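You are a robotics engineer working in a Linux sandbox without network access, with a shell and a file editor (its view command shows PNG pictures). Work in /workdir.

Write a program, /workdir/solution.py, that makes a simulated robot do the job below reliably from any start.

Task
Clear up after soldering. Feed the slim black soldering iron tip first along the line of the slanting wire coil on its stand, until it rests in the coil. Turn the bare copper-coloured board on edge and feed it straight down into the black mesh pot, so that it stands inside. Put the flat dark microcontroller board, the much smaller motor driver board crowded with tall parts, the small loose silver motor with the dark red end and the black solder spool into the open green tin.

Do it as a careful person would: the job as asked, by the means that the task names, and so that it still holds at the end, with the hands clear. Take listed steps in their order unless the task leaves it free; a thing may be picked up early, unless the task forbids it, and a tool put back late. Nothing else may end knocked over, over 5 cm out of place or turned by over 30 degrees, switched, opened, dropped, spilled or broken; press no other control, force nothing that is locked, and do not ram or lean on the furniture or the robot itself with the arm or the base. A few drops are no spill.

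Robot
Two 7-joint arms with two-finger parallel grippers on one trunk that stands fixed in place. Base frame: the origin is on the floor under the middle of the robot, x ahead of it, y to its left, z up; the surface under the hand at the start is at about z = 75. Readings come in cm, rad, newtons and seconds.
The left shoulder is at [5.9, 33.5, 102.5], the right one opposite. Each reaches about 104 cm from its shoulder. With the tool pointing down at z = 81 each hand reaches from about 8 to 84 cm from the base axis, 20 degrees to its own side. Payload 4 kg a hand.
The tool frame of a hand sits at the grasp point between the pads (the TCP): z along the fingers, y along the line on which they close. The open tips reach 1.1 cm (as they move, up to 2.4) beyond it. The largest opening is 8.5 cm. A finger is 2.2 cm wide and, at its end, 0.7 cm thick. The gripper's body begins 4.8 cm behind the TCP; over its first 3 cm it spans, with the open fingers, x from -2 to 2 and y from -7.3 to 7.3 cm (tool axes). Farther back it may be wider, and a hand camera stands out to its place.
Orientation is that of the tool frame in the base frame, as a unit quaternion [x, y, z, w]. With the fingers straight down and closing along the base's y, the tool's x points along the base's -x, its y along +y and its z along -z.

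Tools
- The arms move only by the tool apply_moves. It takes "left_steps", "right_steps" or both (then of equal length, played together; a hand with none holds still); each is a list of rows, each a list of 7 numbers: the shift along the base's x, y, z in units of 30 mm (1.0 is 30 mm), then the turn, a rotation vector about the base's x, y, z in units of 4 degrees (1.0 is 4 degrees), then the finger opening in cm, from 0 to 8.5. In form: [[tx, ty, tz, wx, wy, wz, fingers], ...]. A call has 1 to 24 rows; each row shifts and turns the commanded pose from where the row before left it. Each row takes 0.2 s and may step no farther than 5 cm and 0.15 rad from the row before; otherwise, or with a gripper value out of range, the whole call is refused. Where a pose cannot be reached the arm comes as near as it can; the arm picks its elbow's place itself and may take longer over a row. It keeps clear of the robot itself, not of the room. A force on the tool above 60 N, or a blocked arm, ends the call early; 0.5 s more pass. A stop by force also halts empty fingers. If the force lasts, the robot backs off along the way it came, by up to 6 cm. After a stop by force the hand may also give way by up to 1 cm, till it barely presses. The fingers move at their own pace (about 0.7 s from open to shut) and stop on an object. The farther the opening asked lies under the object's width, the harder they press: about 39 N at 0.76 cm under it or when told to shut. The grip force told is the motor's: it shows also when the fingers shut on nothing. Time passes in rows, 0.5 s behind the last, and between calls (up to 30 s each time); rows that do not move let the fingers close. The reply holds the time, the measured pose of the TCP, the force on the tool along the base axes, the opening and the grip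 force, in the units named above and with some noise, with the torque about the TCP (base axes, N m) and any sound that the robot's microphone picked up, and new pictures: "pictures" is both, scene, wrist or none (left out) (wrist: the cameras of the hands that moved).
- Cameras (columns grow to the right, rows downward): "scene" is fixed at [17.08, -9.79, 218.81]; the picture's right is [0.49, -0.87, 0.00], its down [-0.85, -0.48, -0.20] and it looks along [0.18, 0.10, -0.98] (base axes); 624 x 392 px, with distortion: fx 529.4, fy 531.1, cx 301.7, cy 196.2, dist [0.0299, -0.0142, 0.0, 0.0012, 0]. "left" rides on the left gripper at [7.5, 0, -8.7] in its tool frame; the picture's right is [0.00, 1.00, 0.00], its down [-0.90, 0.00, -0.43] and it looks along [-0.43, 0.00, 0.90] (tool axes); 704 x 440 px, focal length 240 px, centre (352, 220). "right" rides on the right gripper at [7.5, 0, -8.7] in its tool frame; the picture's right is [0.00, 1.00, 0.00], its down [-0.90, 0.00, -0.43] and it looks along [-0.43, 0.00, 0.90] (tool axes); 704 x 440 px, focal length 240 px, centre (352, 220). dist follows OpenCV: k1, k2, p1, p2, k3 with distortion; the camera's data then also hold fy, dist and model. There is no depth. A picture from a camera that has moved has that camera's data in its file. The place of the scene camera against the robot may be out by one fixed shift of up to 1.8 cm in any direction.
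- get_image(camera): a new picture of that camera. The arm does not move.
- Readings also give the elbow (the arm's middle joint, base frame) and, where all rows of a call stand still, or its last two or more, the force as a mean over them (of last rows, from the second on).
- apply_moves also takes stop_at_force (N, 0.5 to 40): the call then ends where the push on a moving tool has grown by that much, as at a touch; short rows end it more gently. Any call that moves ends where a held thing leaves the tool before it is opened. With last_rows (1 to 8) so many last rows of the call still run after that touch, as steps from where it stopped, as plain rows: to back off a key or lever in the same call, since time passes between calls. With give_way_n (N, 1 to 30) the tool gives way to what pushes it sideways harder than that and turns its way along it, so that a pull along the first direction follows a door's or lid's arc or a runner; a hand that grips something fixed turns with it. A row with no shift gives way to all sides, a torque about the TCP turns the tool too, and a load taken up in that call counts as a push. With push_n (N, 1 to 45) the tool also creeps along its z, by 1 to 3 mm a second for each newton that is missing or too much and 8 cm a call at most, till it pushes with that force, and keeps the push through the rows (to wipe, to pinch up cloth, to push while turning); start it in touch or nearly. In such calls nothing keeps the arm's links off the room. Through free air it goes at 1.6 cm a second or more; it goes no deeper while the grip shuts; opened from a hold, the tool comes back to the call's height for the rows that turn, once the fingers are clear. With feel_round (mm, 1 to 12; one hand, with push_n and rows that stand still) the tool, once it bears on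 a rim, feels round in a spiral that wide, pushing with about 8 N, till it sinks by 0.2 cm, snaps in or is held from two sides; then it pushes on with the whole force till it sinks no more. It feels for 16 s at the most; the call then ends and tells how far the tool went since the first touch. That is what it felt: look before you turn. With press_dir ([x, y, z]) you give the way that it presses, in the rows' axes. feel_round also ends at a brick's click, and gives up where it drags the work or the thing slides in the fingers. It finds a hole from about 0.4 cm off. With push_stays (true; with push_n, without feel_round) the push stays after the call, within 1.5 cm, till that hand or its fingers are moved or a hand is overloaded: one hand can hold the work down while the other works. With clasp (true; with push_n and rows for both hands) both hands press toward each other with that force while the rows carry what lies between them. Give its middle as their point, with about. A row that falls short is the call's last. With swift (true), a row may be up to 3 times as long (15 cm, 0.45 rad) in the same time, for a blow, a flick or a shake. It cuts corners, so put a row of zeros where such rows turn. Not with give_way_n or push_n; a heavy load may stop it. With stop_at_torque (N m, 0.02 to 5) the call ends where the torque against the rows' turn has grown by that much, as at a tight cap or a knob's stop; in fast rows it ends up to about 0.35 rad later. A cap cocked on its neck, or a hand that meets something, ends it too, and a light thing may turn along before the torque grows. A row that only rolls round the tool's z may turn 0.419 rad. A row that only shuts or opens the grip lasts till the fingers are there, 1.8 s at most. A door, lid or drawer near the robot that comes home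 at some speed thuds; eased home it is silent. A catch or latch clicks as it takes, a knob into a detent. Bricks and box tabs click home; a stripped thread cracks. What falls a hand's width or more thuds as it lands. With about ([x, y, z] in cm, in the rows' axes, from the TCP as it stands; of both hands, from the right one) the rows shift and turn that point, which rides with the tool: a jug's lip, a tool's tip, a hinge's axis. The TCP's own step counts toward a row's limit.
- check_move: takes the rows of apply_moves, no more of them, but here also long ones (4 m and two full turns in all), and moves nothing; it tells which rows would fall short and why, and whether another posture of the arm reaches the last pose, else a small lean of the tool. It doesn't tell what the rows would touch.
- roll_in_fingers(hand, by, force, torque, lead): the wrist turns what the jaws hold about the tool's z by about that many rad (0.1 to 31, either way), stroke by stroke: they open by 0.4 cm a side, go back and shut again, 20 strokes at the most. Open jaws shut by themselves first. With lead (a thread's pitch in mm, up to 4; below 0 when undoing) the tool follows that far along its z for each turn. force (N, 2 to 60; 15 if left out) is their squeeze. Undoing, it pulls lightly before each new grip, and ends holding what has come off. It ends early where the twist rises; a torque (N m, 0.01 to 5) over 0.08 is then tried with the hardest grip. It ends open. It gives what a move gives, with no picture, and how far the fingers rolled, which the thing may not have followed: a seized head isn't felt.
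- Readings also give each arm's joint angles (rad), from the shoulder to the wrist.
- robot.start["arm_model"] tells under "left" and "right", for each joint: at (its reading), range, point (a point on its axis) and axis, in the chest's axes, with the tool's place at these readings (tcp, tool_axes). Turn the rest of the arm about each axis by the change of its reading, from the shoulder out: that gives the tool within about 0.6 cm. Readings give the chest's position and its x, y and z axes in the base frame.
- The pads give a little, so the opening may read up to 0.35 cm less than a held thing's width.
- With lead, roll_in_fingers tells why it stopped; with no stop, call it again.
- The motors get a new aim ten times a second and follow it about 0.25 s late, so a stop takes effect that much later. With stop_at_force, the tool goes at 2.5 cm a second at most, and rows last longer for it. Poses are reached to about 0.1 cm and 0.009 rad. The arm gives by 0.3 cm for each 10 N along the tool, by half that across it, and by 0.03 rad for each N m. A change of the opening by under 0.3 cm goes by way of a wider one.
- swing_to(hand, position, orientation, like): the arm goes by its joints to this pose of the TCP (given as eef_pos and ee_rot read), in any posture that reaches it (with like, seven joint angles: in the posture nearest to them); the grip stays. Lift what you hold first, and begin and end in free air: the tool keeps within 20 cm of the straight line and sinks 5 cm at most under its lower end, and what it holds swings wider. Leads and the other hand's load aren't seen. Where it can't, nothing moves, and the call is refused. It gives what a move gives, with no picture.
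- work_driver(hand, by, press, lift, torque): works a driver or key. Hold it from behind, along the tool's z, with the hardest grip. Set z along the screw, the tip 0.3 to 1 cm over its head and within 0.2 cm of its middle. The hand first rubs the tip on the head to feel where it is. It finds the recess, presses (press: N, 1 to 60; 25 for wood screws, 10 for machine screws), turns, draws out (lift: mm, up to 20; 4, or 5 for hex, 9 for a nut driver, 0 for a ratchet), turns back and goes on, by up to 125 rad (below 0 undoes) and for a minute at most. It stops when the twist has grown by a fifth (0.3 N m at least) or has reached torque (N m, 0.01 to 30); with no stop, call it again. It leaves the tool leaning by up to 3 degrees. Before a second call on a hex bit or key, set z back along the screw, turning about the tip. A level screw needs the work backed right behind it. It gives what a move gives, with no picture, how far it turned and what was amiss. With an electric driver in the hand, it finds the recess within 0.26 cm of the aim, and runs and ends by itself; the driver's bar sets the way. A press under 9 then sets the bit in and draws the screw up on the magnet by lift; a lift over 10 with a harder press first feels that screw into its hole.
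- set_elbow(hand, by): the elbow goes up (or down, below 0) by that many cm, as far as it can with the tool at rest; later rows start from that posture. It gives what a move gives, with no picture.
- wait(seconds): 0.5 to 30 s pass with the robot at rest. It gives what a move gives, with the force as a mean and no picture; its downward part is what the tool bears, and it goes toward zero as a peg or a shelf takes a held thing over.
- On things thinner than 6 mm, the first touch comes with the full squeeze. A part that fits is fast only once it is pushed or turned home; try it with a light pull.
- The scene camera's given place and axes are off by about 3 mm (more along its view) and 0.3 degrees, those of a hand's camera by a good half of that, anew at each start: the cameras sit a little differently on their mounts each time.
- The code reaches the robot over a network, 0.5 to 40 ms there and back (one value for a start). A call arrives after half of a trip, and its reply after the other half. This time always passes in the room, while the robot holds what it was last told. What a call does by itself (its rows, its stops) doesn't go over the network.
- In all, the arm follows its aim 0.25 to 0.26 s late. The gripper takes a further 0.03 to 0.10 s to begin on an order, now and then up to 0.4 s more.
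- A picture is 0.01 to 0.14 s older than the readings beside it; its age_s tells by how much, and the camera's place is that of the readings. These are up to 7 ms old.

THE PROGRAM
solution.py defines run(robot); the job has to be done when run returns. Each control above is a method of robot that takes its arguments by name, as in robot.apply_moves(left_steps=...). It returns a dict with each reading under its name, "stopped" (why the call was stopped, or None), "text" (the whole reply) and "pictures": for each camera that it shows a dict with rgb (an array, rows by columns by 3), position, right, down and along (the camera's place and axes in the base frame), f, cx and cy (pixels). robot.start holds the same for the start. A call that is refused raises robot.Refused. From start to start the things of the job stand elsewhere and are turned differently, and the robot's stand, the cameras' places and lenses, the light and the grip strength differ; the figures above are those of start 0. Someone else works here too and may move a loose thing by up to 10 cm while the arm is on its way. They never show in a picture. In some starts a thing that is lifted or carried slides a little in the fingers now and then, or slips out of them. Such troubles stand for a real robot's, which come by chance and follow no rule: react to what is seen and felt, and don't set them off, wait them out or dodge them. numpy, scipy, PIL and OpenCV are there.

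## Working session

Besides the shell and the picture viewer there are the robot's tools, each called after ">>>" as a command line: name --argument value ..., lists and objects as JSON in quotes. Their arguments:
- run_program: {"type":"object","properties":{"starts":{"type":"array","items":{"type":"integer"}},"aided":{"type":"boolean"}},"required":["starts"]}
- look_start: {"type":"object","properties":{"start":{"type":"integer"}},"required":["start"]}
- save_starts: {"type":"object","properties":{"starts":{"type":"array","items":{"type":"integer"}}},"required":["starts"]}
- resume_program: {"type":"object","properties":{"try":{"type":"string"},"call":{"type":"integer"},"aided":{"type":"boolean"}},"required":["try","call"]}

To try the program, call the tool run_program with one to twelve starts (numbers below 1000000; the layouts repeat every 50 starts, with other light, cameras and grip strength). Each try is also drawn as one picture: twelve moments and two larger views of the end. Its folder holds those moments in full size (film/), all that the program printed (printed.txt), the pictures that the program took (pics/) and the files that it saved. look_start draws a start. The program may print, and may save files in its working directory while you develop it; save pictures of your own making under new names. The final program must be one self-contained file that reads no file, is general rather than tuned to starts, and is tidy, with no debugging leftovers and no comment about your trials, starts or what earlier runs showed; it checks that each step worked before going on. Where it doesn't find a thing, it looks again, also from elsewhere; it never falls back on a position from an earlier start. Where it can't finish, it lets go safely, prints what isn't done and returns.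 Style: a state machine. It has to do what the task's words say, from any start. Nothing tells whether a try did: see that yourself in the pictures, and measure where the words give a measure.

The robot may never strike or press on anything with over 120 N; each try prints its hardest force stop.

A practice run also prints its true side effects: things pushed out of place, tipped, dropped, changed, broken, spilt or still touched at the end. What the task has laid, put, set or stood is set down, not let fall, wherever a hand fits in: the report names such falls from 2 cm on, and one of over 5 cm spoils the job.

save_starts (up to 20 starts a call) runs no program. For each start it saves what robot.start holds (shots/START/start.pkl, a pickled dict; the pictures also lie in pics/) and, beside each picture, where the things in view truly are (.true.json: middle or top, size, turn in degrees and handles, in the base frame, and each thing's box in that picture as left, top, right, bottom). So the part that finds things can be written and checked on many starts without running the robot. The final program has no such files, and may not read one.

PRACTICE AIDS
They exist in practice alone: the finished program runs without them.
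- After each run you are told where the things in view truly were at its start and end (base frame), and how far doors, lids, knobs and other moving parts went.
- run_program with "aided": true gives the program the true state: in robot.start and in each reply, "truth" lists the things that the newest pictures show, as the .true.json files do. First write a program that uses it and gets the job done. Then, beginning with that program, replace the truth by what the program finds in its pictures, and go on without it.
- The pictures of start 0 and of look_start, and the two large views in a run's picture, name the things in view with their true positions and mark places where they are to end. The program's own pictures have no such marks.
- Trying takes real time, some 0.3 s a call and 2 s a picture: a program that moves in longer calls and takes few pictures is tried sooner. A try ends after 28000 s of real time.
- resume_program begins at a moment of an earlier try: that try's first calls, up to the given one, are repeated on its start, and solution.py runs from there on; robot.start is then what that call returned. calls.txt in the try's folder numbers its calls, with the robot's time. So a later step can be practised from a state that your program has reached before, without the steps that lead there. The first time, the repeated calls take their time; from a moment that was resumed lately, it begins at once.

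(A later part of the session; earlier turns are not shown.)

```bash
cd /workdir; cat src/e_world.py
```

```text
# ---------------------------------------------------------------- what is known, and planning

PARTS = ('controller', 'driver', 'motor', 'spool')
HOVER = 10.0                                    # a grasp begins this far back along the fingers
CARRY = BENCH + 6.3                             # height of a carried thing's underside
RELEASE = 0.6                                   # how far the fingers open to let a thing go
BEFORE_COIL = (-2.15, 3.05, 0.0)                # ahead, rise and tilt of the iron, see coil_pose
SEATED = (1.8, -2.4, 3.0)
SLOTS = {'controller': (-4.2, 0.0), 'driver': (2.2, 3.3), 'motor': (5.8, 1.8), 'spool': (3.2, -3.3)}


def models_of(name):
    return [model for model in MODELS if model.name == name]


def crowding(room):
    """What it costs to pass something this closely."""
    return np.where(room < 0.1, np.inf, 2.5 * np.maximum(0.0, 1.3 - room) ** 2)


def coil_pose(stand, ahead, rise, tilt, side=0.0, roll=0.0):
    """The iron with its shoulder this far ahead of, above and beside the coil's mouth, and flatter than the coil by `tilt`."""
    top = turn(COIL_AXIS, roll) @ np.cross(COIL_AXIS, [0, 1, 0])
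    R = turn([0, 1, 0], tilt) @ np.column_stack([-COIL_AXIS, np.cross(top, -COIL_AXIS), top])
    return stand @ Pose(COIL_MOUTH + (-ahead, side, rise) - R @ SHOULDER, R)


def leaning_board(pot, azimuth, foot):
    """The board in the pot with its foot this far off the middle, leaning on the wall on that side."""
    reach = np.sqrt(POT_RADIUS ** 2 - 2.5 ** 2)
    lean = np.arcsin((reach - np.clip(foot, -reach, reach)) / 6.6)
    up, across = heading(azimuth) * np.sin(lean) + UP * np.cos(lean), heading(azimuth + 90)
    middle = np.array([*pot.p[:2], POT_FLOOR]) + foot * heading(azimuth) + 3.3 * up
    return Pose(middle, np.column_stack([across, up, np.cross(across, up)]))


def pot_poses(pot, load, azimuth, side):
    """The hand's way with the board: over the pot, down in it, the foot set off the middle, and the top tipped to the wall."""
    upright = pointing_down(azimuth)
    toward = side * upright[:, 1]
    foot = np.array([np.clip(load.pose.p[0], -0.4, 0.4), 0, load.pose.apply(corners(bounds(load.model)))[:, 2].max()])

    def hand(point, offset, z, lean):
        R = turn(np.cross(toward, UP), lean) @ upright
        return Pose(np.array([*pot.p[:2], z]) + offset * toward - R @ point, R)

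    return (hand(foot, 0.2, POT_RIM + 1.5, 0), hand(foot, 0.2, POT_FLOOR + 2.5, 0), hand(foot, 1.0, POT_FLOOR + 0.8, 4.5),
            hand([0, 0, tip_reach(0.8)], 1.75, POT_FLOOR + 6.15, 13.5))


def load_of(match, grasp):
    return Load(match.model, grasp.tool.inverse(), grasp.width)


class World:
    """Where the things are thought to be, and what the hands can do among them."""

    def __init__(self):
        self.things = {}                        # name -> Match
        self.clutter = np.zeros((0, 3))         # points on everything else that rises from the bench
        self.free_spots = np.zeros((0, 2))      # bare places on the bench
        self.failed = []                        # (hand, tool pose) of grasps that came to nothing

    def obstacles(self, without=(), extra=()):
        return Obstacles([m for name, m in self.things.items() if name not in without] + list(extra), self.clutter)

    def in_tin(self, point):
        tin = self.things.get('tin')
        return bool(tin) and bool(np.all(abs(tin.pose.local(point)[:2]) < np.array(tin.model.size[:2]) / 2 - 0.5))

    def floor_at(self, name, point):
        return TIN_FLOOR if name != 'tin' and self.in_tin(point) else BENCH

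    def seated_iron(self):
        return Match(models_of('iron')[0], coil_pose(self.things['stand'].pose, *SEATED), 1.0)

    def unclaimed(self, name):
        """Tells the places that no other small thing takes up."""
        def allowed(xs, ys):
            free = np.ones(xs.shape, bool)
            for other, match in self.things.items():
                if other != name and other in (*PARTS, 'stand') and name in PARTS:
                    free &= np.hypot(xs - match.pose.p[0], ys - match.pose.p[1]) > 0.45 * min(match.model.size[:2]) + 0.8
            return free
        return allowed

    def candidates(self, name, evidence, count):
        """The likely places of a thing, the likeliest first; the fringes of the work area are less likely."""
        def odds(match):
            x, y, _ = match.pose.p
            cluttered = np.sum(np.linalg.norm(self.clutter - match.pose.p, axis=1) < 5) > 40
            fringe = max(ramp(x, 74, 88), ramp(abs(y), 58, 68), cluttered)
            return match.score / match.model.sure * min(1, match.seen / 0.8) * (1 - 0.4 * fringe)

        matches = [m for model in models_of(name) for m in evidence.search(model, count=count, allowed=self.unclaimed(name))]
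        return [match for cost, match in by_cost((-odds(m), m) for m in matches) if -cost > 0.55][:count]

    def spot(self, name, views, around, radius):
        """The best match for a thing within this radius, in any of its resting positions."""
        matches = []
        unclaimed = self.unclaimed(name)
        half = radius + max(model.radius for model in models_of(name)) + 1.5
        evidence = Evidence(views, (*(around[:2] - half), *(around[:2] + half)), 14 if radius < 5 else 8)
        for model in models_of(name):
            for match in evidence.search(model, self.floor_at(name, around), 1, lambda xs, ys: unclaimed(xs, ys)
                                         & (np.hypot(xs - around[0], ys - around[1]) < radius)):
                floor = self.floor_at(name, match.pose.p)
                matches.append(evidence.polish(model, *match.pose.p[:2], match.pose.yaw, floor, thorough=True))
        return max((m for m in matches if m.seen > 0.45), key=lambda m: m.score / m.model.sure, default=None)

    def covered(self, place, views):
        """Whether something lies on this place of the tin's floor."""
        evidence = Evidence(views, (*(place[:2] - 3), *(place[:2] + 3)), 8)
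        plane, points = evidence.plane(TIN_FLOOR + 1), place[:2] + circle(0.8)
        return evidence.grid.sample(plane['green'], points).mean() < 0.6 * evidence.grid.sample(plane['seen'], points).mean()

    def update(self, match):
        """Takes a new sighting; tells how far the thing is from where it was thought to be."""
        old = self.things.get(match.model.name)
        if old is None or old.model is not match.model:
            self.things[match.model.name] = match
            return np.inf
        turned = wrap(match.pose.yaw - old.pose.yaw, match.model.period) if match.model.period else 0.0
        pose = standing(*match.pose.p[:2], old.pose.yaw + turned, match.pose.p[2])
        self.things[match.model.name] = replace(match, pose=pose)
        return float(np.linalg.norm(pose.p - old.pose.p) + abs(np.radians(turned)) * max(match.model.size) / 2)

    def map_clutter(self, views, evidence):
        """Notes what else is on the bench, and where it is bare."""
        cloud = stereo_points(views)
        plane = evidence.plane(BENCH + 0.3)
        rows, cols = np.nonzero(np.hypot(plane['edge'], plane['edge45']) > 0.45)
        litter = np.column_stack([evidence.grid.xs[cols], evidence.grid.ys[rows], np.full(len(rows), BENCH)])
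        for match in self.things.values():
            cloud = cloud[solid_distance(match.model, match.pose.local(cloud)) > 2.0]
            litter = litter[solid_distance(match.model, match.pose.local(litter)) > 2.0]
        hull = cv2.convexHull(np.array([m.pose.p[:2] for m in self.things.values()], np.float32))

        def inset(points):
            return np.array([cv2.pointPolygonTest(hull, point, True) for point in points[:, :2].tolist()])

        solid = cKDTree(cloud).query_ball_point(cloud, 3.0, return_length=True) > 20
        aloft = (cloud[:, 2] > BENCH + 5) & (inset(cloud) < -12)
        propellers = [m.pose.apply(SURFACES[m.model]) for m in evidence.search(models_of('propeller')[0], count=2) if m.sure]
        self.clutter = np.vstack([cloud[solid | aloft], *propellers])
        spots = np.mgrid[36.0:72:2, -30:45:2].reshape(2, -1).T
        bare = cKDTree(litter[:, :2]).query_ball_point(spots, 4.5, return_length=True) < 12
        self.free_spots = spots[bare & (inset(spots) > 1.0)]

    def route(self, hand, goal):
        """Waypoints that bring the hand to the goal clear of everything, or None."""
        start, obstacles = hand.pose, self.obstacles()
        opening = hand.load.width if hand.load else max(hand.width, hand.aim)
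        ends = [(pose, obstacles.room(pose, opening, hand.load) - 0.1) for pose in (start, goal)]
        floor = min(BENCH + 4, *(lowest_point(pose, opening, hand.load) for pose in (start, goal))) - 0.4

        def passable(pose, margin):
            needed = min(margin, *(room + 0.2 * (pose.gap(end) @ np.array([1, 0.15])) for end, room in ends))
            return lowest_point(pose, opening, hand.load) > floor and obstacles.room(pose, opening, hand.load) >= needed

        def at(pose, z):
            return pose.shifted((z - pose.p[2]) * UP)

        top = max(start.p[2], goal.p[2])
        detours = [[], [Pose(start.p, goal.R)], [Pose(goal.p, start.R)]]
        for z in top + np.array([0.0, 3, 6, 10, 15]):
            detours += [[at(start, z)], [at(goal, z)], [at(start, z), at(goal, z)]]
        for x, y, z in itertools.product((42, 52), hand.sign * np.array([8, 20, 34]), (top, top + 5, top + 11)):
            hub = np.array([x, y, z], float)
            detours += [[Pose(hub, start.R)], [Pose(hub, goal.R)], [Pose(hub, start.R), Pose(hub, goal.R)],
                        [start.back(6), Pose(hub, start.R), Pose(hub, goal.R), goal.back(6)]]

        def effort(vias):
            chain = [start, *vias, goal]
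            rise = max(pose.p[2] for pose in chain) - top
            return sum(a.gap(b)[0] + 1 for a, b in zip(chain, chain[1:])) + (3 * rise if hand.load else 0)

        detours = sorted((v for v in detours if all(np.isfinite(hand.strain(pose)) for pose in v)), key=effort)
        checks = 0
        for margin, vias in itertools.product((2.0, 0.9), detours):
            chain = [start, *vias, goal]
            if all(passable(pose, margin) for a, b in zip(chain, chain[1:]) for pose in hand.between(a, b, 1.2, 5)):
                if hand.can_follow(chain[1:]):
                    return chain[1:]
                checks += 1
                if checks > 10:
                    break
        return None

    def look_poses(self, hand, point, distance, azimuth):
        """Poses that put a point in the clear part of the picture, the best first."""
        obstacles, options = self.obstacles(), []
        asides = (0.45, -0.45) if hand.load else (0,)
        for offset, pitch, extra, aside in itertools.product((0, 25, -25, 50, -50, 90, -90), (0, 15, -15, 30, 45), (0, 5, 12), asides):
            R = pointing_down(azimuth + offset, pitch)
            pose = Pose(point - R @ (CAMERA.p + (distance + extra) * unit([-0.16, aside, 1])), R)
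            options.append((abs(offset) / 50 + abs(pitch) / 25 + extra / 6 + hand.strain(pose), pose))
        return (pose for _, pose in by_cost(options)
                if obstacles.room(pose, 8.5, hand.load) > 2.0 and lowest_point(pose, 0.0, hand.load) > CARRY - 0.1)

    @staticmethod
    def lift(obstacles, tool, load, height):
        """The roomier way to raise a thing by this much: straight up or along the fingers."""
        ways = [UP, tool.R[:, 2] / tool.R[2, 2]]
        rooms = [min(obstacles.room(tool.shifted(way * h), load.width, load) for h in np.linspace(1, height, 4)) for way in ways]
        return tool.shifted(ways[int(rooms[1] > rooms[0] + 0.2)] * height)

    def picks(self, hands, match, obstacles):
        """The ways in which these hands can take a thing, as (cost, (hand, grasp)), the best first."""
        def strain(way):
            hand, grasp = way
            tool = match.pose @ grasp.tool
            failures = sum(other is hand and tool.gap(pose) @ np.array([1, 0.1]) < 2.2 for other, pose in self.failed)
            return hand.strain(tool) + hand.strain(tool.back(HOVER)) + (0.5 if hand.side == 'right' else 0) + failures

        def tightness(way):
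            tool, opening = match.pose @ way[1].tool, way[1].opening
            cost = crowding(obstacles.room(tool.back(HOVER), opening) - 0.7)
            return cost + crowding(min(obstacles.room(tool.back(d), opening) for d in (0, 1.5, 3, 6)))

        ways = by_cost((grasp.cost, (hand, grasp)) for hand in hands for grasp in GRASPS[match.model.name])
        return cheapest_first(cheapest_first(ways, strain), tightness)

    @staticmethod
    def place_cost(hand, load, place, obstacles):
        """What it takes to lower a load straight down to this place and open the fingers."""
        tool = place @ load.pose.inverse()
        cost = hand.strain(tool) + hand.strain(tool.back(HOVER))
        if np.isinf(cost):
            return cost
        rooms = [obstacles.room(tool.shifted(h * UP), min(load.width + RELEASE, 8.5), load) for h in (0, 2, 4, 6)]
        return cost + 0.1 * crowding(min(rooms))

    def tin_places(self, hand, load):
        """The free places in the tin for a load, as (cost, pose), the best first."""
        tin, obstacles = self.things['tin'].pose, self.obstacles(without=[load.model.name])
        grid, levels = Grid(-24, -22, 24, 22, 5), np.arange(0, 9, 0.25)
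        gaps = obstacles.gaps(tin, grid, levels)
        spots = np.mgrid[-6.4:6.5:0.2, -4.4:4.5:0.2].reshape(2, -1).T
        spots = spots[np.argsort(np.linalg.norm(spots - SLOTS[load.model.name], axis=1))]
        strides = np.array([1, grid.shape[1], grid.shape[0] * grid.shape[1]])
        starts = np.round((spots - grid.origin) * grid.per_cm).astype(int) @ strides[:2]
        body = np.vstack([SURFACES[load.model], load.pose.local(finger_points(round(min(load.width + RELEASE, 8.5), 1)))])
        options = []
        for rise, yaw in itertools.product((0, 1.5), range(0, 360, 15 if load.model.round else 45)):
            if rise and not yaw and options:
                break
            lying = standing(0, 0, yaw, TIN_FLOOR - BENCH + rise)
            cells = np.floor(lying.apply(body) * (grid.per_cm, grid.per_cm, 4) + (0.5, 0.5, 0)).astype(int)
            offsets = np.unique(cells[(cells[:, 2] >= 0) & (cells[:, 2] < len(levels))] @ strides)
            open_spots = np.flatnonzero(gaps.ravel()[starts[:, None] + offsets[::12]].min(axis=1) > 0.1)[:600]
            rooms = gaps.ravel()[starts[open_spots, None] + offsets].min(axis=1)
            costs = np.linalg.norm(spots[open_spots] - SLOTS[load.model.name], axis=1) + 0.8 * crowding(rooms) + 3 * rise
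            options += by_cost((costs[k], tin @ lying.shifted([*spots[open_spots[k]], 0])) for k in np.argsort(costs)[:3])
        return cheapest_first(by_cost(options), lambda place: self.place_cost(hand, load, place, obstacles))

    def bench_places(self, hand, load, near):
        """Bare places on the bench for a load, well away from the other things, the best first."""
        name = load.model.name
        obstacles = self.obstacles(without=[name], extra=[self.seated_iron()] if name != 'iron' and 'stand' in self.things else [])
        gaps = cKDTree(obstacles.points[obstacles.points[:, 2] < BENCH + 14, :2]).query(self.free_spots)[0]
        gaps = gaps - np.hypot(*load.model.size[:2]) / 2
        ranks = np.linalg.norm(self.free_spots - near[:2], axis=1) / 10 + np.maximum(4 - gaps, 0)
        for k in np.argsort(ranks):
            if gaps[k] > -1.5:
                places = [standing(*self.free_spots[k], yaw) for yaw in range(0, 360, 30)]
                turns = by_cost((hand.pose.gap(place @ load.pose.inverse())[1] / 180, place) for place in places)
                options = cheapest_first(turns, lambda place: 3 * self.place_cost(hand, load, place, obstacles))
                yield from (place for cost, place in itertools.islice(options, 6) if cost < 3.5)

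    def feed_cost(self, hand, load, roll):
        """What it takes to feed the iron into the coil, with the hand rolled about the coil's line."""
        obstacles, stand = self.obstacles(without=['iron', 'stand']), self.things['stand'].pose
        tools = [coil_pose(stand, *key, roll=roll) @ load.pose.inverse()
                 for key in ((2.6, -2.4, 2), (1.1, -0.4, 9), (-0.9, 1.2, 9), (-2.9, 4.1, 0))]
        room = min(obstacles.room(tool, 2.4, load) for tool in [*tools, tools[0].back(4)])
        return abs(roll) / 25 + crowding(room) + sum(hand.strain(tool) for tool in tools) / 2

    def meetings(self, giver, taker, overlap):
        """Both hands' poses for passing the board, the best first."""
        obstacles, options = self.obstacles(), []
        for spot, z, swing in itertools.product(self.free_spots[::2], BENCH + np.array([6.5, 9, 12, 16]), (0, 20, -20)):
            give, take = hand_over_poses(np.array([*spot, z]), swing, giver.load, overlap)
            strain = giver.strain(give) + giver.strain(give.back(6)) + taker.strain(take) + taker.strain(take.back(7))
            options.append(((z - BENCH) / 3 + abs(swing) / 40 + give.gap(giver.pose)[0] / 30 + strain, (give, take)))
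        return ((give, take) for _, (give, take) in by_cost(options)
                if lowest_point(give, 6.5, giver.load) > BENCH + 1.5
                and min(obstacles.room(give.back(d), 6.5, giver.load) for d in (0, 6)) > 2.5
                and min(obstacles.room(take.back(d), 2.0) for d in (0, 7)) > 2.5)

    def pot_ways(self, hand):
        """The ways to stand the board in the pot, as (azimuth, side), the best first."""
        obstacles, options = self.obstacles(without=['pot']), []
        for way in itertools.product(range(-120, 151, 15), (1, -1)):
            poses = pot_poses(self.things['pot'].pose, hand.load, *way)
            room = min(obstacles.room(pose, 0.8) for pose in poses)
            options.append((abs(way[0]) / 90 + sum(map(hand.strain, poses)) / 2 + float(crowding(room - 0.5)), way))
        return (way for _, way in by_cost(options))


def hand_over_poses(centre, swing, load, overlap):
    """Both hands' poses with the board between them, its free end raised toward the right."""
    board = load.pose
    end = -np.sign(board.R[:, 1] @ -UP)         # the end that points away from the giving hand's wrist
    toward = turn(UP, swing) @ np.array([0, -np.cos(np.radians(40)), np.sin(np.radians(40))])
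    across = unit(np.cross(end * toward, UP))
    R = np.column_stack([across, end * toward, np.cross(across, end * toward)])
    giver = Pose(centre, R) @ board.inverse()
    return giver, taking_pose(giver @ board, end, overlap)


def taking_pose(board, end, overlap):
    """The pose that takes one end of the board by its faces."""
    z = -end * board.R[:, 1]
    x = board.R[:, 0] * np.sign(board.R[0, 0])
    return Pose(board.apply([0, 0, 0.08]) - z * (3.3 - overlap + tip_reach(0.16)), np.column_stack([x, np.cross(z, x), z]))
```

```bash
cd /workdir; cat src/f_job.py | sed -n 1,340p
```

```text
# ---------------------------------------------------------------- the job

STEPS = ('iron', 'board', *PARTS)
GOALS = {'iron': 'stand', 'board': 'pot', **dict.fromkeys(PARTS, 'tin')}
TRIES = 9                                       # setbacks after which a step is given up
OVERLAP = 1.2                                   # how far the pads reach over the board's faces
SURVEY_ROWS = ((45, 116, 12, (49, 38, 27, 16, 5)),          # camera x, z, pitch and the stops in y
               (56, 116, 14, (0.5, 10.5, 21.5, 32.5, 43.5, 53)),
               (64, 119, 22, (49, 38, 27, 16, 5)))


class Job:
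    """The state machine: each state is a method that does its part and returns the next state."""

    def __init__(self, robot):
        readings = dict(robot.start)
        self.robot = robot
        self.hands = self.left, self.right = Hand(robot, 'left', readings), Hand(robot, 'right', readings)
        self.world = World()
        self.done = set()
        self.setbacks = dict.fromkeys(('survey', *STEPS), 0)
        self.step = 'survey'                    # the step that is under way
        self.subject = None                     # the thing that is being moved for it
        self.hand = self.left                   # the hand that moves it
        self.roll = 0.0                         # of the left hand about the coil's line
        self.lost = None                        # where a thing was when it left the fingers
        self.set_aside = set()
        self.reviews = 0

    def run(self, state=None):
        state = state or self.survey
        while state:
            try:
                state = state()
            except (Trouble, self.robot.Refused) as trouble:
                print(f'{self.step}: {trouble}')
                self.setbacks[self.step] += 1
                if isinstance(trouble, Dropped):
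                    self.lost = trouble.match
                state = self.recover if self.setbacks[self.step] < TRIES + 4 else self.finish

    # ------------------------------------------------------------ moving and looking

    def travel(self, hand, goal):
        self.first_reached(hand, [goal])

    def first_reached(self, hand, options, goal_of=lambda option: option):
        """Goes to the goal of the first option to which there is a clear way, and returns that option."""
        if hand.wound_up:
            self.unwind(hand)
        for option in itertools.islice(options, 6):
            route = self.world.route(hand, goal_of(option))
            if route:
                hand.move(*route)
                return option
        raise Trouble(f'no clear way for the {hand.side} hand')

    def unwind(self, hand):
        """Brings the arm back into its usual posture, high above everything."""
        high = Pose(np.array([46.0, np.clip(hand.pose.p[1], -36, 36), 116.0]), pointing_down(0))
        for goal in (high, Pose(high.p, pointing_down(hand.azimuth(hand.pose))), hand.pose.shifted((116 - hand.pose.p[2]) * UP)):
            route = self.world.route(hand, goal)
            if route:
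                hand.move(*route)
                hand.swing(high)
                return

    def park(self, hand):
        if hand.pose.gap(hand.home)[0] > 2:
            self.travel(hand, hand.home)

    def begin(self, hand):
        """Gives the bench to one hand."""
        self.park(self.right if hand is self.left else self.left)
        self.hand = hand

    def nearer_hand(self, point):
        return self.left if point[1] > -12 else self.right

    def look_at(self, hand, point, distance, azimuth):
        self.first_reached(hand, self.world.look_poses(hand, point, distance, azimuth))
        return hand.look()

    def inspect(self, hand, match, azimuths=()):
        """Close pictures of the place where a thing should be."""
        rise, distance = {'tin': (2, 25), 'pot': (9.8, 18), 'iron': (0, 22)}.get(match.model.name, (1, 20))
        point = np.array([*match.pose.p[:2], BENCH + rise])
        return [self.look_at(hand, point, distance, azimuth) for azimuth in [*azimuths] or [hand.azimuth(hand.pose)]]

    def scan(self, hand, stops):
        """Pictures from high above, where nothing is in the way."""
        views = []
        for x, y, z, pitch in stops:
            R = pointing_down(0, pitch)
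            pose = Pose(np.array([x, y, z], float) - R @ CAMERA.p, R)
            if views:
                hand.move(pose)
            else:
                self.travel(hand, pose)
            views.append(hand.look())
        return views

    def scan_bench(self):
        views = {}
        for hand in self.hands:
            self.begin(hand)
            views[hand] = self.scan(hand, [(x, y * hand.sign, z, pitch) for x, z, pitch, ys in SURVEY_ROWS for y in ys])
        return views

    def verify(self, name, evidence, hand=None):
        """Goes through the likely places of a thing, and looks closely at each until it is found."""
        for candidate in self.world.candidates(name, evidence, 4):
            looker = hand or self.nearer_hand(candidate.pose.p)
            self.begin(looker)
            if any(self.world.look_poses(looker, candidate.pose.p, 20, 0)):
                match = self.world.spot(name, self.inspect(looker, candidate, (-35, 35)), candidate.pose.p, 3)
                if match and match.sure:
                    self.world.things[name] = match
                    return True
        return False

    def seek(self, name, around, hand):
        """Looks for a thing that isn't where it was: round that place, then over the whole bench."""
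        x, y = np.clip(around[0], 48, 62), np.clip(around[1] * hand.sign, -4, 42) * hand.sign
        self.begin(hand)
        views = self.scan(hand, [(x - 4, y - 8, 116, 12), (x - 4, y + 8, 116, 12), (x + 2, y, 117, 20)])
        area = (*np.maximum(around[:2] - 25, WORK_AREA[:2]), *np.minimum(around[:2] + 25, WORK_AREA[2:]))
        if not self.verify(name, Evidence(views, area, 6), hand if hand.load else None):
            self.seek_everywhere(name)

    def seek_everywhere(self, name):
        if any(hand.load for hand in self.hands):
            raise Trouble(f'the {name} is not where it was')
        if not self.verify(name, Evidence(sum(self.scan_bench().values(), []), WORK_AREA, 6)):
            self.setbacks[self.step] += 2
            raise Trouble(f'the {name} is not to be found')

    def sighted(self, name, views):
        """Finds a thing again in new pictures; tells how far it is from where it was thought to be, or None."""
        for radius in (2.5, 14):
            match = self.world.spot(name, views, self.world.things[name].pose.p, radius)
            if match and match.sure:
                return self.world.update(match)
        return None

    def follow(self, hand, name, views):
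        """Like sighted, but looks from elsewhere if the thing doesn't show in these pictures."""
        moved = self.sighted(name, views)
        if moved is None:
            self.withdraw(hand, 4)
            moved = self.sighted(name, self.inspect(hand, self.world.things[name], hand.azimuth(hand.pose) * 0.6 + np.array([-30, 30])))
        if moved is None:
            self.seek(name, self.world.things[name].pose.p, hand)
            self.begin(hand)
        return np.inf if moved is None else moved

    def stays(self, hand, name):
        """Whether a thing is still where it was; if it is, the hand too ends where it was."""
        here = hand.pose
        if self.follow(hand, name, [hand.look()]) > 0.8:
            return False
        if hand.pose.gap(here)[0] > 1:
            self.travel(hand, here.back(4))
            hand.move(here)
        return True

    def locate(self, hand, name, azimuths=()):
        """Looks closely at a thing until it is found where it was expected."""
        for _ in range(4):
            if self.follow(hand, name, self.inspect(hand, self.world.things[name], azimuths)) < 1.5:
                return
        raise Trouble(f'the {name} is not to be pinned down')

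    def in_place(self, name, view):
        """Whether a thing still shows where it was, if only in part."""
        match = self.world.things[name]
        x, y, z = match.pose.p
        half = match.model.radius + 2
        again = Evidence([view], (x - half, y - half, x + half, y + half), 12).polish(match.model, x, y, match.pose.yaw, z)
        turned = np.radians(wrap(again.pose.yaw - match.pose.yaw)) * match.model.radius if match.model.period else 0
        return again.score > 0.8 * match.model.sure and np.hypot(again.pose.gap(match.pose)[0], turned) < 0.45

    def coil_shift(self, view):
        """How far the coil stands from where it is thought to be, or None if it doesn't show there."""
        coil = coil_pose(self.world.things['stand'].pose, 1.69, -2.42, 0)
        sight = Sight(view, coil.p)
        shift, score = sight.shift(COIL_MARKS, sight.facing(coil))
        return shift if score > 0.3 and abs(shift @ coil.R[:, 1]) < 0.7 and np.linalg.norm(shift) < 1.15 else None

    def iron_rests(self):
        """Looks whether the iron's handle stands out of the coil."""
        self.begin(self.left)
        for azimuth in (10, -40, 60):
            views = self.inspect(self.left, self.world.things['stand'], [azimuth])
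            match = self.world.spot('stand', views, self.world.things['stand'].pose.p, 12)
            if match and match.sure:
                self.world.update(match)
            seated = self.world.seated_iron()
            sight = Sight(views[0], seated.pose.p)
            if sight.shift(HANDLE_MARKS, sight.facing(seated.pose))[1] > 0.45:
                self.world.things['iron'] = seated
                return True
        return False

    def board_lean(self):
        """Looks into the pot; tells how far the board leans in it, or None if it isn't there."""
        self.begin(self.right)
        views = self.inspect(self.right, self.world.things['pot'], (-50, 10, 60))
        self.follow(self.right, 'pot', views)
        pot = self.world.things['pot'].pose
        sights = [Sight(view, pot.p + 4 * UP) for view in views]

        def score(v):
            return np.mean([sight.score(SHADED_BOARD_MARKS, leaning_board(pot, 20 * v[0], v[1])) for sight in sights])

        best, top = climb(score, np.array(max(itertools.product(np.arange(0, 18, 0.75), np.arange(-2.7, 2.7, 0.6)), key=score)), 0.2)
        return float(np.degrees(np.arccos(leaning_board(pot, 20 * best[0], best[1]).R[2, 1]))) if top > 0.2 else None

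    def lie_in_tin(self, hand, names):
        """Looks into the tin; tells which of these things show in it."""
        self.begin(hand)
        views = self.inspect(hand, self.world.things['tin'])
        before = self.world.things['tin'].pose
        if self.follow(hand, 'tin', views) > 1.5:
            moved = self.world.things['tin'].pose @ before.inverse()
            self.world.things |= {name: replace(self.world.things[name], pose=moved @ self.world.things[name].pose) for name in names}
            views = self.inspect(hand, self.world.things['tin'])
        shown = set()
        for name in names:
            place = self.world.things[name].pose.p
            match = self.world.spot(name, views, place, 3.5)
            if match and match.sure and self.world.in_tin(match.pose.p):
                self.world.update(match)
                shown.add(name)
            elif self.world.covered(place, views):
                shown.add(name)
        return shown

    # ------------------------------------------------------------ picking up and setting down

    def approach(self, hand, name, options):
        """Brings the hand just before a thing, for the best of the grasps that `options` yields; returns that grasp."""
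        def hover(grasp):
            hand.aim = grasp.opening
            return (self.world.things[name].pose @ grasp.tool).back(HOVER)

        self.begin(hand)
        for _ in range(4):
            grasp = self.first_reached(hand, options(), hover)
            if not self.stays(hand, name):
                continue
            tool = self.world.things[name].pose @ grasp.tool
            if not hand.can_follow([tool]):
                self.world.failed += [(hand, tool)] * 4
                continue
            hand.move(tool.back(4.5))
            if self.stays(hand, name):
                return grasp
        raise Trouble(f'the {name} does not stay put')

    def pick(self, hand, name, options, height):
        """Takes a thing and lifts it by this height."""
        grasp = self.approach(hand, name, options)
        match = self.world.things[name]
        tool = match.pose @ grasp.tool
        self.world.failed.append((hand, tool))
        hand.settle(tool.back(4.5))
        blocked = hand.creep(tool.back(0.7), step=0.5, guard=3.0)
        if not blocked:
            hand.settle(tool.back(0.7))
            hand.creep(tool.back(-0.4 if name == 'board' else 0), step=0.1, guard=2.0)
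        if blocked or hand.pose.p[2] > tool.p[2] + 0.45:
            raise Trouble(f'the fingers met something beside the {name}')
        hand.fingers(grasp.width - 1.3)
        if abs(hand.width - grasp.width + 0.05) > 0.5:
            hand.fingers(grasp.opening)
            raise Trouble(f'the fingers missed the {name}')
        self.world.failed.pop()
        tool = hand.pose
        held = tool @ grasp.tool.inverse()
        offset = match.pose.p - held.p
        held = standing(*(held.p + offset - tool.R[:, 1] * (offset @ tool.R[:, 1]))[:2], held.yaw, match.pose.p[2])
        hand.load = Load(match.model, tool.inverse() @ held, hand.width)
        del self.world.things[name]
        hand.glide(self.world.lift(self.world.obstacles(), tool, hand.load, height), step=1.0)

    def set_down(self, hand, place):
        """Lowers the load onto a place from above it, lets go and draws back."""
        load = hand.load
        tool = place @ load.pose.inverse()
        hand.settle(tool.shifted((hand.pose.p[2] - tool.p[2]) * UP))
        if not hand.creep(tool.shifted(1.0 * UP), step=0.5, guard=2.5):
            hand.creep(tool.shifted((BENCH - 0.6 - place.p[2]) * UP), step=0.15, guard=2.0)
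        if hand.pose.p[2] > tool.p[2] + 1.5:
            raise Trouble(f'the {load.model.name} met something on its way down')
        hand.let_go(RELEASE)
        self.world.things[load.model.name] = Match(load.model, place, 1.0)
        self.withdraw(hand, HOVER)

    def withdraw(self, hand, distance):
        """Takes the hand out from among the things, along the fingers or straight up."""
        obstacles, tool = self.world.obstacles(), hand.pose
        ways = [-tool.R[:, 2], UP]
        rooms = [sum(min(obstacles.room(tool.shifted(way * d), hand.width, hand.load), 1) for d in np.linspace(0.5, distance, 10))
                 - 5 * np.isinf(hand.strain(tool.shifted(way * distance))) for way in ways]
        hand.glide(tool.shifted(ways[int(rooms[1] > rooms[0] + 0.3)] * distance), step=1.5)

    @staticmethod
    def above(hand, place):
        return (place @ hand.load.pose.inverse()).shifted((CARRY - place.p[2]) * UP)

    def put_down(self, hand, places):
        """Sets the load on the first of these places on the bench that can be reached."""
        self.begin(hand)
        self.set_down(hand, self.first_reached(hand, places, lambda place: self.above(hand, place)))

    def lower_and_leave(self, hand):
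        """Lowers the load just as it is held until it bears on something, and lets go of it."""
        hand.creep(hand.pose.shifted((BENCH - 0.5 - lowest_point(hand.pose, hand.width, hand.load)) * UP), step=0.3, guard=2.0)
        self.lost = Match(hand.load.model, hand.pose @ hand.load.pose, 0.0)
        hand.let_go(1.2)
        self.withdraw(hand, HOVER)

    # ------------------------------------------------------------ ways to do each step

    def ways(self, name, hands):
        """The ways to take a thing on to its goal, as (cost, (hand, grasp)), the best first."""
        world, match, judged = self.world, self.world.things[name], {}

        def onward(way):
            hand, grasp = way
            load = load_of(match, grasp)
            if name == 'iron':
                return min(world.feed_cost(hand, load, roll) for roll in (0, 15, -15))
            if name == 'board':
                return 0.0 if grasp.width < 6 else np.inf
            kind = hand.side, round(grasp.width, 1), *np.round(grasp.tool.R[2], 2)
            if kind not in judged:
```

```bash
cd /workdir; cat src/f_job.py | sed -n 340,680p
```

```text
            if kind not in judged:
                judged[kind] = next(world.tin_places(hand, load), None)
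            return max(judged[kind][0] - 2.5, 0.0) if judged[kind] else np.inf

        hands = [hand for hand in hands if name in PARTS or hand is self.left]
        return cheapest_first(itertools.islice(world.picks(hands, match, world.obstacles(without=[name])), 60), onward)

    def take(self, hand, name, height):
        self.pick(hand, name, lambda: (grasp for _, (_, grasp) in self.ways(name, [hand])), height)

    def handy_places(self, hand, load, near):
        """Places on the bench from which the left hand takes the load again with ease."""
        name = load.model.name
        obstacles = self.world.obstacles(without=[name])

        def handy(place):
            picks = self.world.picks([self.left], Match(load.model, place, 1.0), obstacles)
            return any(name != 'board' or grasp.width < 6 for _, (_, grasp) in itertools.takewhile(lambda way: way[0] < 1.5, picks))

        return filter(handy, itertools.islice(self.world.bench_places(hand, load, near), 100))

    def aside_ways(self, name, hands):
        """The ways to take a thing to a handy place, as (hand, grasp), the best first."""
        match = self.world.things[name]
        picks = itertools.islice(self.world.picks(hands, match, self.world.obstacles(without=[name])), 5)
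        return (way for _, way in picks if any(self.handy_places(way[0], load_of(match, way[1]), match.pose.p)))

    def shut_in_by_iron(self):
        """A thing that could hardly be taken once the iron's handle stands out over it."""
        for name in STEPS[1:]:
            match = self.world.things.get(name)
            if match and name not in self.set_aside | self.done and match.pose.gap(self.world.things['stand'].pose)[0] < 16:
                later = self.world.obstacles(without=STEPS, extra=[self.world.seated_iron()])
                costs = [next(self.world.picks(self.hands, match, obstacles), (np.inf,))[0]
                         for obstacles in (self.world.obstacles(without=[name]), later)]
                if costs[1] > max(costs[0] + 1.5, 3.0):
                    return name
        return None

    def calibrate(self, hand, point):
        self.begin(hand)
        views = [self.look_at(hand, point, distance, azimuth - 20 * hand.sign)
                 for distance, azimuth in ((27, -70), (20, -20), (27, 30), (20, 90))]
        mount, matched = calibrate(views, point)
        if matched > 30:
            hand.mount = mount

    # ------------------------------------------------------------ states

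    def survey(self):
        """Finds the things and the clutter round them, and how the cameras sit."""
        for hand in self.hands:
            hand.aim = 0.3
            hand.move(hand.pose.shifted(max(0, hand.home.p[2] - hand.pose.p[2]) * UP), hand.home)
        views = self.scan_bench()
        for hand in self.hands:
            hand.bench_colour = bench_colour(views[hand])
            for view in views[hand]:
                view.correct(hand.mount, hand.bench_colour)
        everything = sum(views.values(), [])
        evidence = Evidence(everything, WORK_AREA, 6)
        self.world = World()
        names = ('tin', 'pot', 'stand', 'board', 'iron', 'motor', 'spool', 'controller', 'driver')
        for name in names:
            self.world.things |= {name: match for match in self.world.candidates(name, evidence, 3)[:1]}
        self.world.map_clutter(everything, evidence)
        for hand, name in ((self.right, 'board'), (self.left, 'stand')):
            if name in self.world.things:
                self.calibrate(hand, self.world.things[name].pose.p)
                for view in views[hand]:
                    view.correct(hand.mount, hand.bench_colour)
        evidence = Evidence(everything, WORK_AREA, 6)
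        for name in names:
            match = self.world.things.get(name)
            if match:
                match = self.world.things[name] = evidence.polish(match.model, *match.pose.p[:2], match.pose.yaw, BENCH, thorough=True)
            if not (match and match.sure or self.verify(name, evidence)):
                self.world.things.pop(name, None)
        return self.choose

    def choose(self):
        """Takes up the first step that is still open, or what has to be moved for it."""
        things = self.world.things
        waiting = [s for s in STEPS if s not in self.done and self.setbacks[s] < TRIES]
        if not waiting:
            return self.review
        self.step = self.subject = waiting[0]
        for name in (self.step, GOALS[self.step]):
            if name not in things:
                self.seek_everywhere(name)
        if self.step == 'iron':
            self.subject = self.shut_in_by_iron()
            if self.subject:
                return self.move_aside
        for name in waiting if self.step in PARTS else waiting[:1]:
            way = next(self.ways(name, self.hands), None) if name in things else None
            if way and way[0] < 6 + self.setbacks[self.step]:
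                self.step, self.subject, self.hand = name, name, way[1][0]
                return {'iron': self.take_iron, 'board': self.take_board}.get(name, self.take_part)
        match = things[self.step]
        if self.step in PARTS and self.world.in_tin(match.pose.p):
            self.done.add(self.step)
            return self.choose
        neighbours = sorted((n for n in waiting[1:] if n in things and things[n].pose.gap(match.pose)[0] < 13),
                            key=lambda n: things[n].pose.gap(match.pose)[0])
        for name in (self.step, *neighbours):
            if name not in self.set_aside and any(self.aside_ways(name, self.hands)):
                self.subject = name
                return self.move_aside
        self.set_aside.clear()
        self.world.failed.clear()
        raise Trouble('no grasp has room')

    def move_aside(self):
        """Puts a thing on a bare place of the bench, to clear the way or to pass it across."""
        name = self.subject
        self.set_aside.add(name)
        hand = next(self.aside_ways(name, self.hands), (None,))[0]
        if hand:
            self.pick(hand, name, lambda: (grasp for _, grasp in self.aside_ways(name, [hand])), CARRY - BENCH)
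            self.put_down(hand, self.handy_places(hand, hand.load, (hand.pose @ hand.load.pose).p))
            self.locate(hand, name)
        return self.choose

    def take_iron(self):
        self.begin(self.left)
        self.locate(self.left, 'stand', (-60, 0, 60))
        self.take(self.left, 'iron', 3.0)
        return self.aim_iron

    def aim_iron(self):
        """Brings the tip before the coil's mouth, and makes sure that both are where they are thought to be."""
        hand = self.left
        for _ in range(4):
            stand = self.world.things['stand']
            rolls = by_cost((self.world.feed_cost(hand, hand.load, roll), roll) for roll in (0, 15, -15, 30, -30))

            def tool(roll, back=1.5):
                iron = coil_pose(stand.pose, *BEFORE_COIL, roll=roll)
                return iron.shifted(-back * iron.R[:, 0]) @ hand.load.pose.inverse()

            self.roll = self.first_reached(hand, (roll for _, roll in rolls), tool)
            hand.creep(tool(self.roll, 0), step=0.4, guard=3.0)
            shift = self.coil_shift(hand.look())
            if shift is not None:
                across = stand.pose.R[:, 1]
                self.world.things['stand'] = replace(stand, pose=stand.pose.shifted(across * (shift @ across)))
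                return self.feed_iron
            hand.glide(tool(self.roll))
            self.locate(hand, 'stand', (45, 110))
        raise Trouble('the coil does not show before the tip')

    def feed_iron(self):
        """Feeds the iron into the coil, which its handle fills closely.

        Held a little flatter than the coil, the tip draws the light stand into line and the lower side of the
        shoulder enters first. Then the iron is straightened and goes down to its seat.
        """
        hand, stand = self.left, self.world.things['stand']

        def go(*keys, side=0.0, step=0.3, guard=4.0):
            tools = [coil_pose(stand.pose, *key, side, self.roll) @ hand.load.pose.inverse() for key in keys]
            return hand.creep(*tools, step=step, guard=guard)

        def where():
            """How far the shoulder is ahead of, beside and above the coil's mouth."""
            return (stand.pose.local((hand.pose @ hand.load.pose).apply(SHOULDER)) - COIL_MOUTH) * (-1, 1, 1)

        def draw_out(*keys):
            ahead, side, rise = where()
            go((ahead - 0.75 * max(0.4 - rise, 0), max(rise, 0.4), 2.2), side=side)
            go(*keys)

        entered = not go(BEFORE_COIL, (-1.4, 2.0, 2), (-0.85, 1.2, 9))
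        for side in (0, 0.15, -0.15, 0) if entered else ():
            go((0.55, 0.1, 9), (1.15, -0.8, 9), side=side, step=0.12, guard=3.0)
            ahead, _, rise = where()
            stopped = go((ahead - 0.07, rise + 0.1, 9), (ahead - 0.07, rise + 0.1, 2.2), (ahead + 0.75 * (rise + 3.2), -3.2, 2.2),
                         side=side, step=0.15, guard=3.0)
            ahead, side, rise = where()
            if rise < -1.7 and stopped:
                drift = stand.pose.R @ (SEATED[0] - ahead + 0.75 * (SEATED[1] - rise), side, 0)
                self.world.things['stand'] = replace(stand, pose=stand.pose.shifted(drift))
                return self.leave_iron
            if rise < -1.7:
                break
            draw_out((-2.25, 1.2, 9), (-0.85, 1.2, 9))
        ahead = where()[0] + 0.75 * where()[2]
        draw_out((ahead - 0.9, 1.2, 2.2), (ahead - 3.4, 4.5, 2.2))
        raise Trouble('the iron does not go into the coil')

    def leave_iron(self):
        hand = self.left
        hand.let_go(1.2)
        self.world.things['iron'] = self.world.seated_iron()
        hand.glide(hand.pose.back(7))
        if not self.iron_rests():
            raise Dropped(self.world.things.pop('iron'))
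        self.done.add('iron')
        return self.choose

    def take_board(self):
        self.take(self.left, 'board', 3.0)
        return self.hand_over

    def hand_over(self):
        """Passes the board to the right hand, which takes it by its faces and so can stand it on edge."""
        left, right, model = self.left, self.right, self.left.load.model
        right.aim = 2.0
        giver, _ = self.first_reached(right, self.world.meetings(left, right, OVERLAP), lambda poses: poses[1].back(14))
        self.travel(left, giver)
        board = left.pose @ left.load.pose
        taker = taking_pose(board, np.sign(board.R[2, 1]), OVERLAP)
        right.move(taker.back(3))
        right.settle(taker.back(3))
        if right.creep(taker, step=0.5, guard=3.0):
            raise Trouble('the right hand met the board')
        right.settle(taker)
        right.fingers(0)
        if right.width < 0.08:
            right.fingers(2.0)
            raise Trouble('the right hand missed the board')
        right.load = Load(model, right.pose.inverse() @ board, right.width)
        left.let_go(1.5)
        left.glide(left.pose.back(6), step=1.5)
        return self.feed_board

    def feed_board(self):
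        """Feeds the board down into the pot, and leaves it close to the wall, where it stands too steeply to slide."""
        hand = self.right
        self.begin(hand)
        for _ in range(4):
            way = self.first_reached(hand, self.world.pot_ways(hand), lambda w: pot_poses(self.world.things['pot'].pose, hand.load, *w)[0])
            if self.stays(hand, 'pot'):
                break
        else:
            raise Trouble('the pot does not stay put')
        over, inside, footed, tipped = pot_poses(self.world.things['pot'].pose, hand.load, *way)
        hand.settle(over.back(-0.5))
        if not hand.creep(inside, step=0.5, guard=2.0):
            hand.settle(inside)
            hand.creep(footed, footed.shifted(-2.0 * UP), step=0.15, guard=2.0)
        if hand.pose.p[2] > footed.p[2] + 0.6:
            hand.glide(Pose(over.p, hand.pose.R), step=0.8)
            raise Trouble('the board met something on its way into the pot')
        hand.let_go(0.64)
        hand.glide(tipped, step=0.25)
        hand.glide(tipped.back(1.2), step=0.3)
        hand.glide(tipped.back(2.5), tipped.back(2.5).shifted(5 * UP))
        return self.check_board

    def check_board(self):
        lean = self.board_lean()
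        if lean is None:
            raise Dropped(Match(models_of('board')[0], self.world.things['pot'].pose, 0.0))
        if lean < 35:
            self.done.add('board')
        else:
            print('The board has slid down in the pot, out of the reach of the fingers.')
            self.setbacks['board'] = TRIES
        return self.choose

    def take_part(self):
        self.take(self.hand, self.subject, CARRY - BENCH)
        return self.place_part

    def place_part(self):
        hand = self.hand
        for _ in range(4):
            _, place = self.first_reached(hand, self.world.tin_places(hand, hand.load), lambda found: self.above(hand, found[1]))
            if self.in_place('tin', hand.look()):
                self.set_down(hand, place)
                return self.check_part
            self.locate(hand, 'tin')
        raise Trouble('the tin does not stay put')

    def check_part(self):
        if not self.lie_in_tin(self.hand, [self.subject]):
            raise Dropped(self.world.things.pop(self.subject))
        self.done.add(self.subject)
        return self.choose

    def recover(self):
        """Draws the hands back and puts down what they hold, so that a step can begin anew."""
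        for hand in sorted(self.hands, key=lambda hand: bool(hand.load)):
            if lowest_point(hand.pose, hand.width, hand.load) < CARRY - 0.5 or not hand.load and hand.pose.p[2] < BENCH + 20:
                self.withdraw(hand, 6)
        for hand in self.hands:
            if hand.load and hand.load.width < 1:
                return self.feed_board
            if hand.load:
                self.put_down(hand, self.world.bench_places(hand, hand.load, hand.pose.p))
        return self.find_lost if self.lost else self.survey if self.step == 'survey' else self.choose

    def find_lost(self):
        """Looks for what has left the fingers, first in its goal if it was close to that."""
        name, place = self.lost.model.name, self.lost.pose.p
        goal = self.world.things.get(GOALS[name])
        self.lost = None
        self.set_aside.discard(name)
        if goal and np.linalg.norm((goal.pose.p - place)[:2]) < 8:
            if name == 'iron' and self.iron_rests():
                self.done.add(name)
                return self.choose
            if name == 'board' and self.board_lean() is not None:
                return self.check_board
        self.seek(name, place, self.hand)
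        return self.choose

    def review(self):
        """Looks once more at all that has been done, and takes up again what doesn't hold."""
        self.reviews += 1
        parts = [name for name in PARTS if name in self.done]
        undone = set(parts) - self.lie_in_tin(self.left, parts) if parts else set()
        if 'iron' in self.done and not self.iron_rests():
            undone.add('iron')
        for name in undone:
            self.done.remove(name)
            del self.world.things[name]
        return self.choose if undone and self.reviews < 3 else self.finish

    def finish(self):
        for hand in self.hands:
            try:
                if hand.load:
                    self.lower_and_leave(hand)
                self.park(hand)
            except (Trouble, self.robot.Refused) as trouble:
                print(trouble)
        left_over = [step for step in STEPS if step not in self.done]
        print('Not done: ' + ', '.join(left_over) if left_over else 'All done.')


def run(robot):
    Job(robot).run()
```

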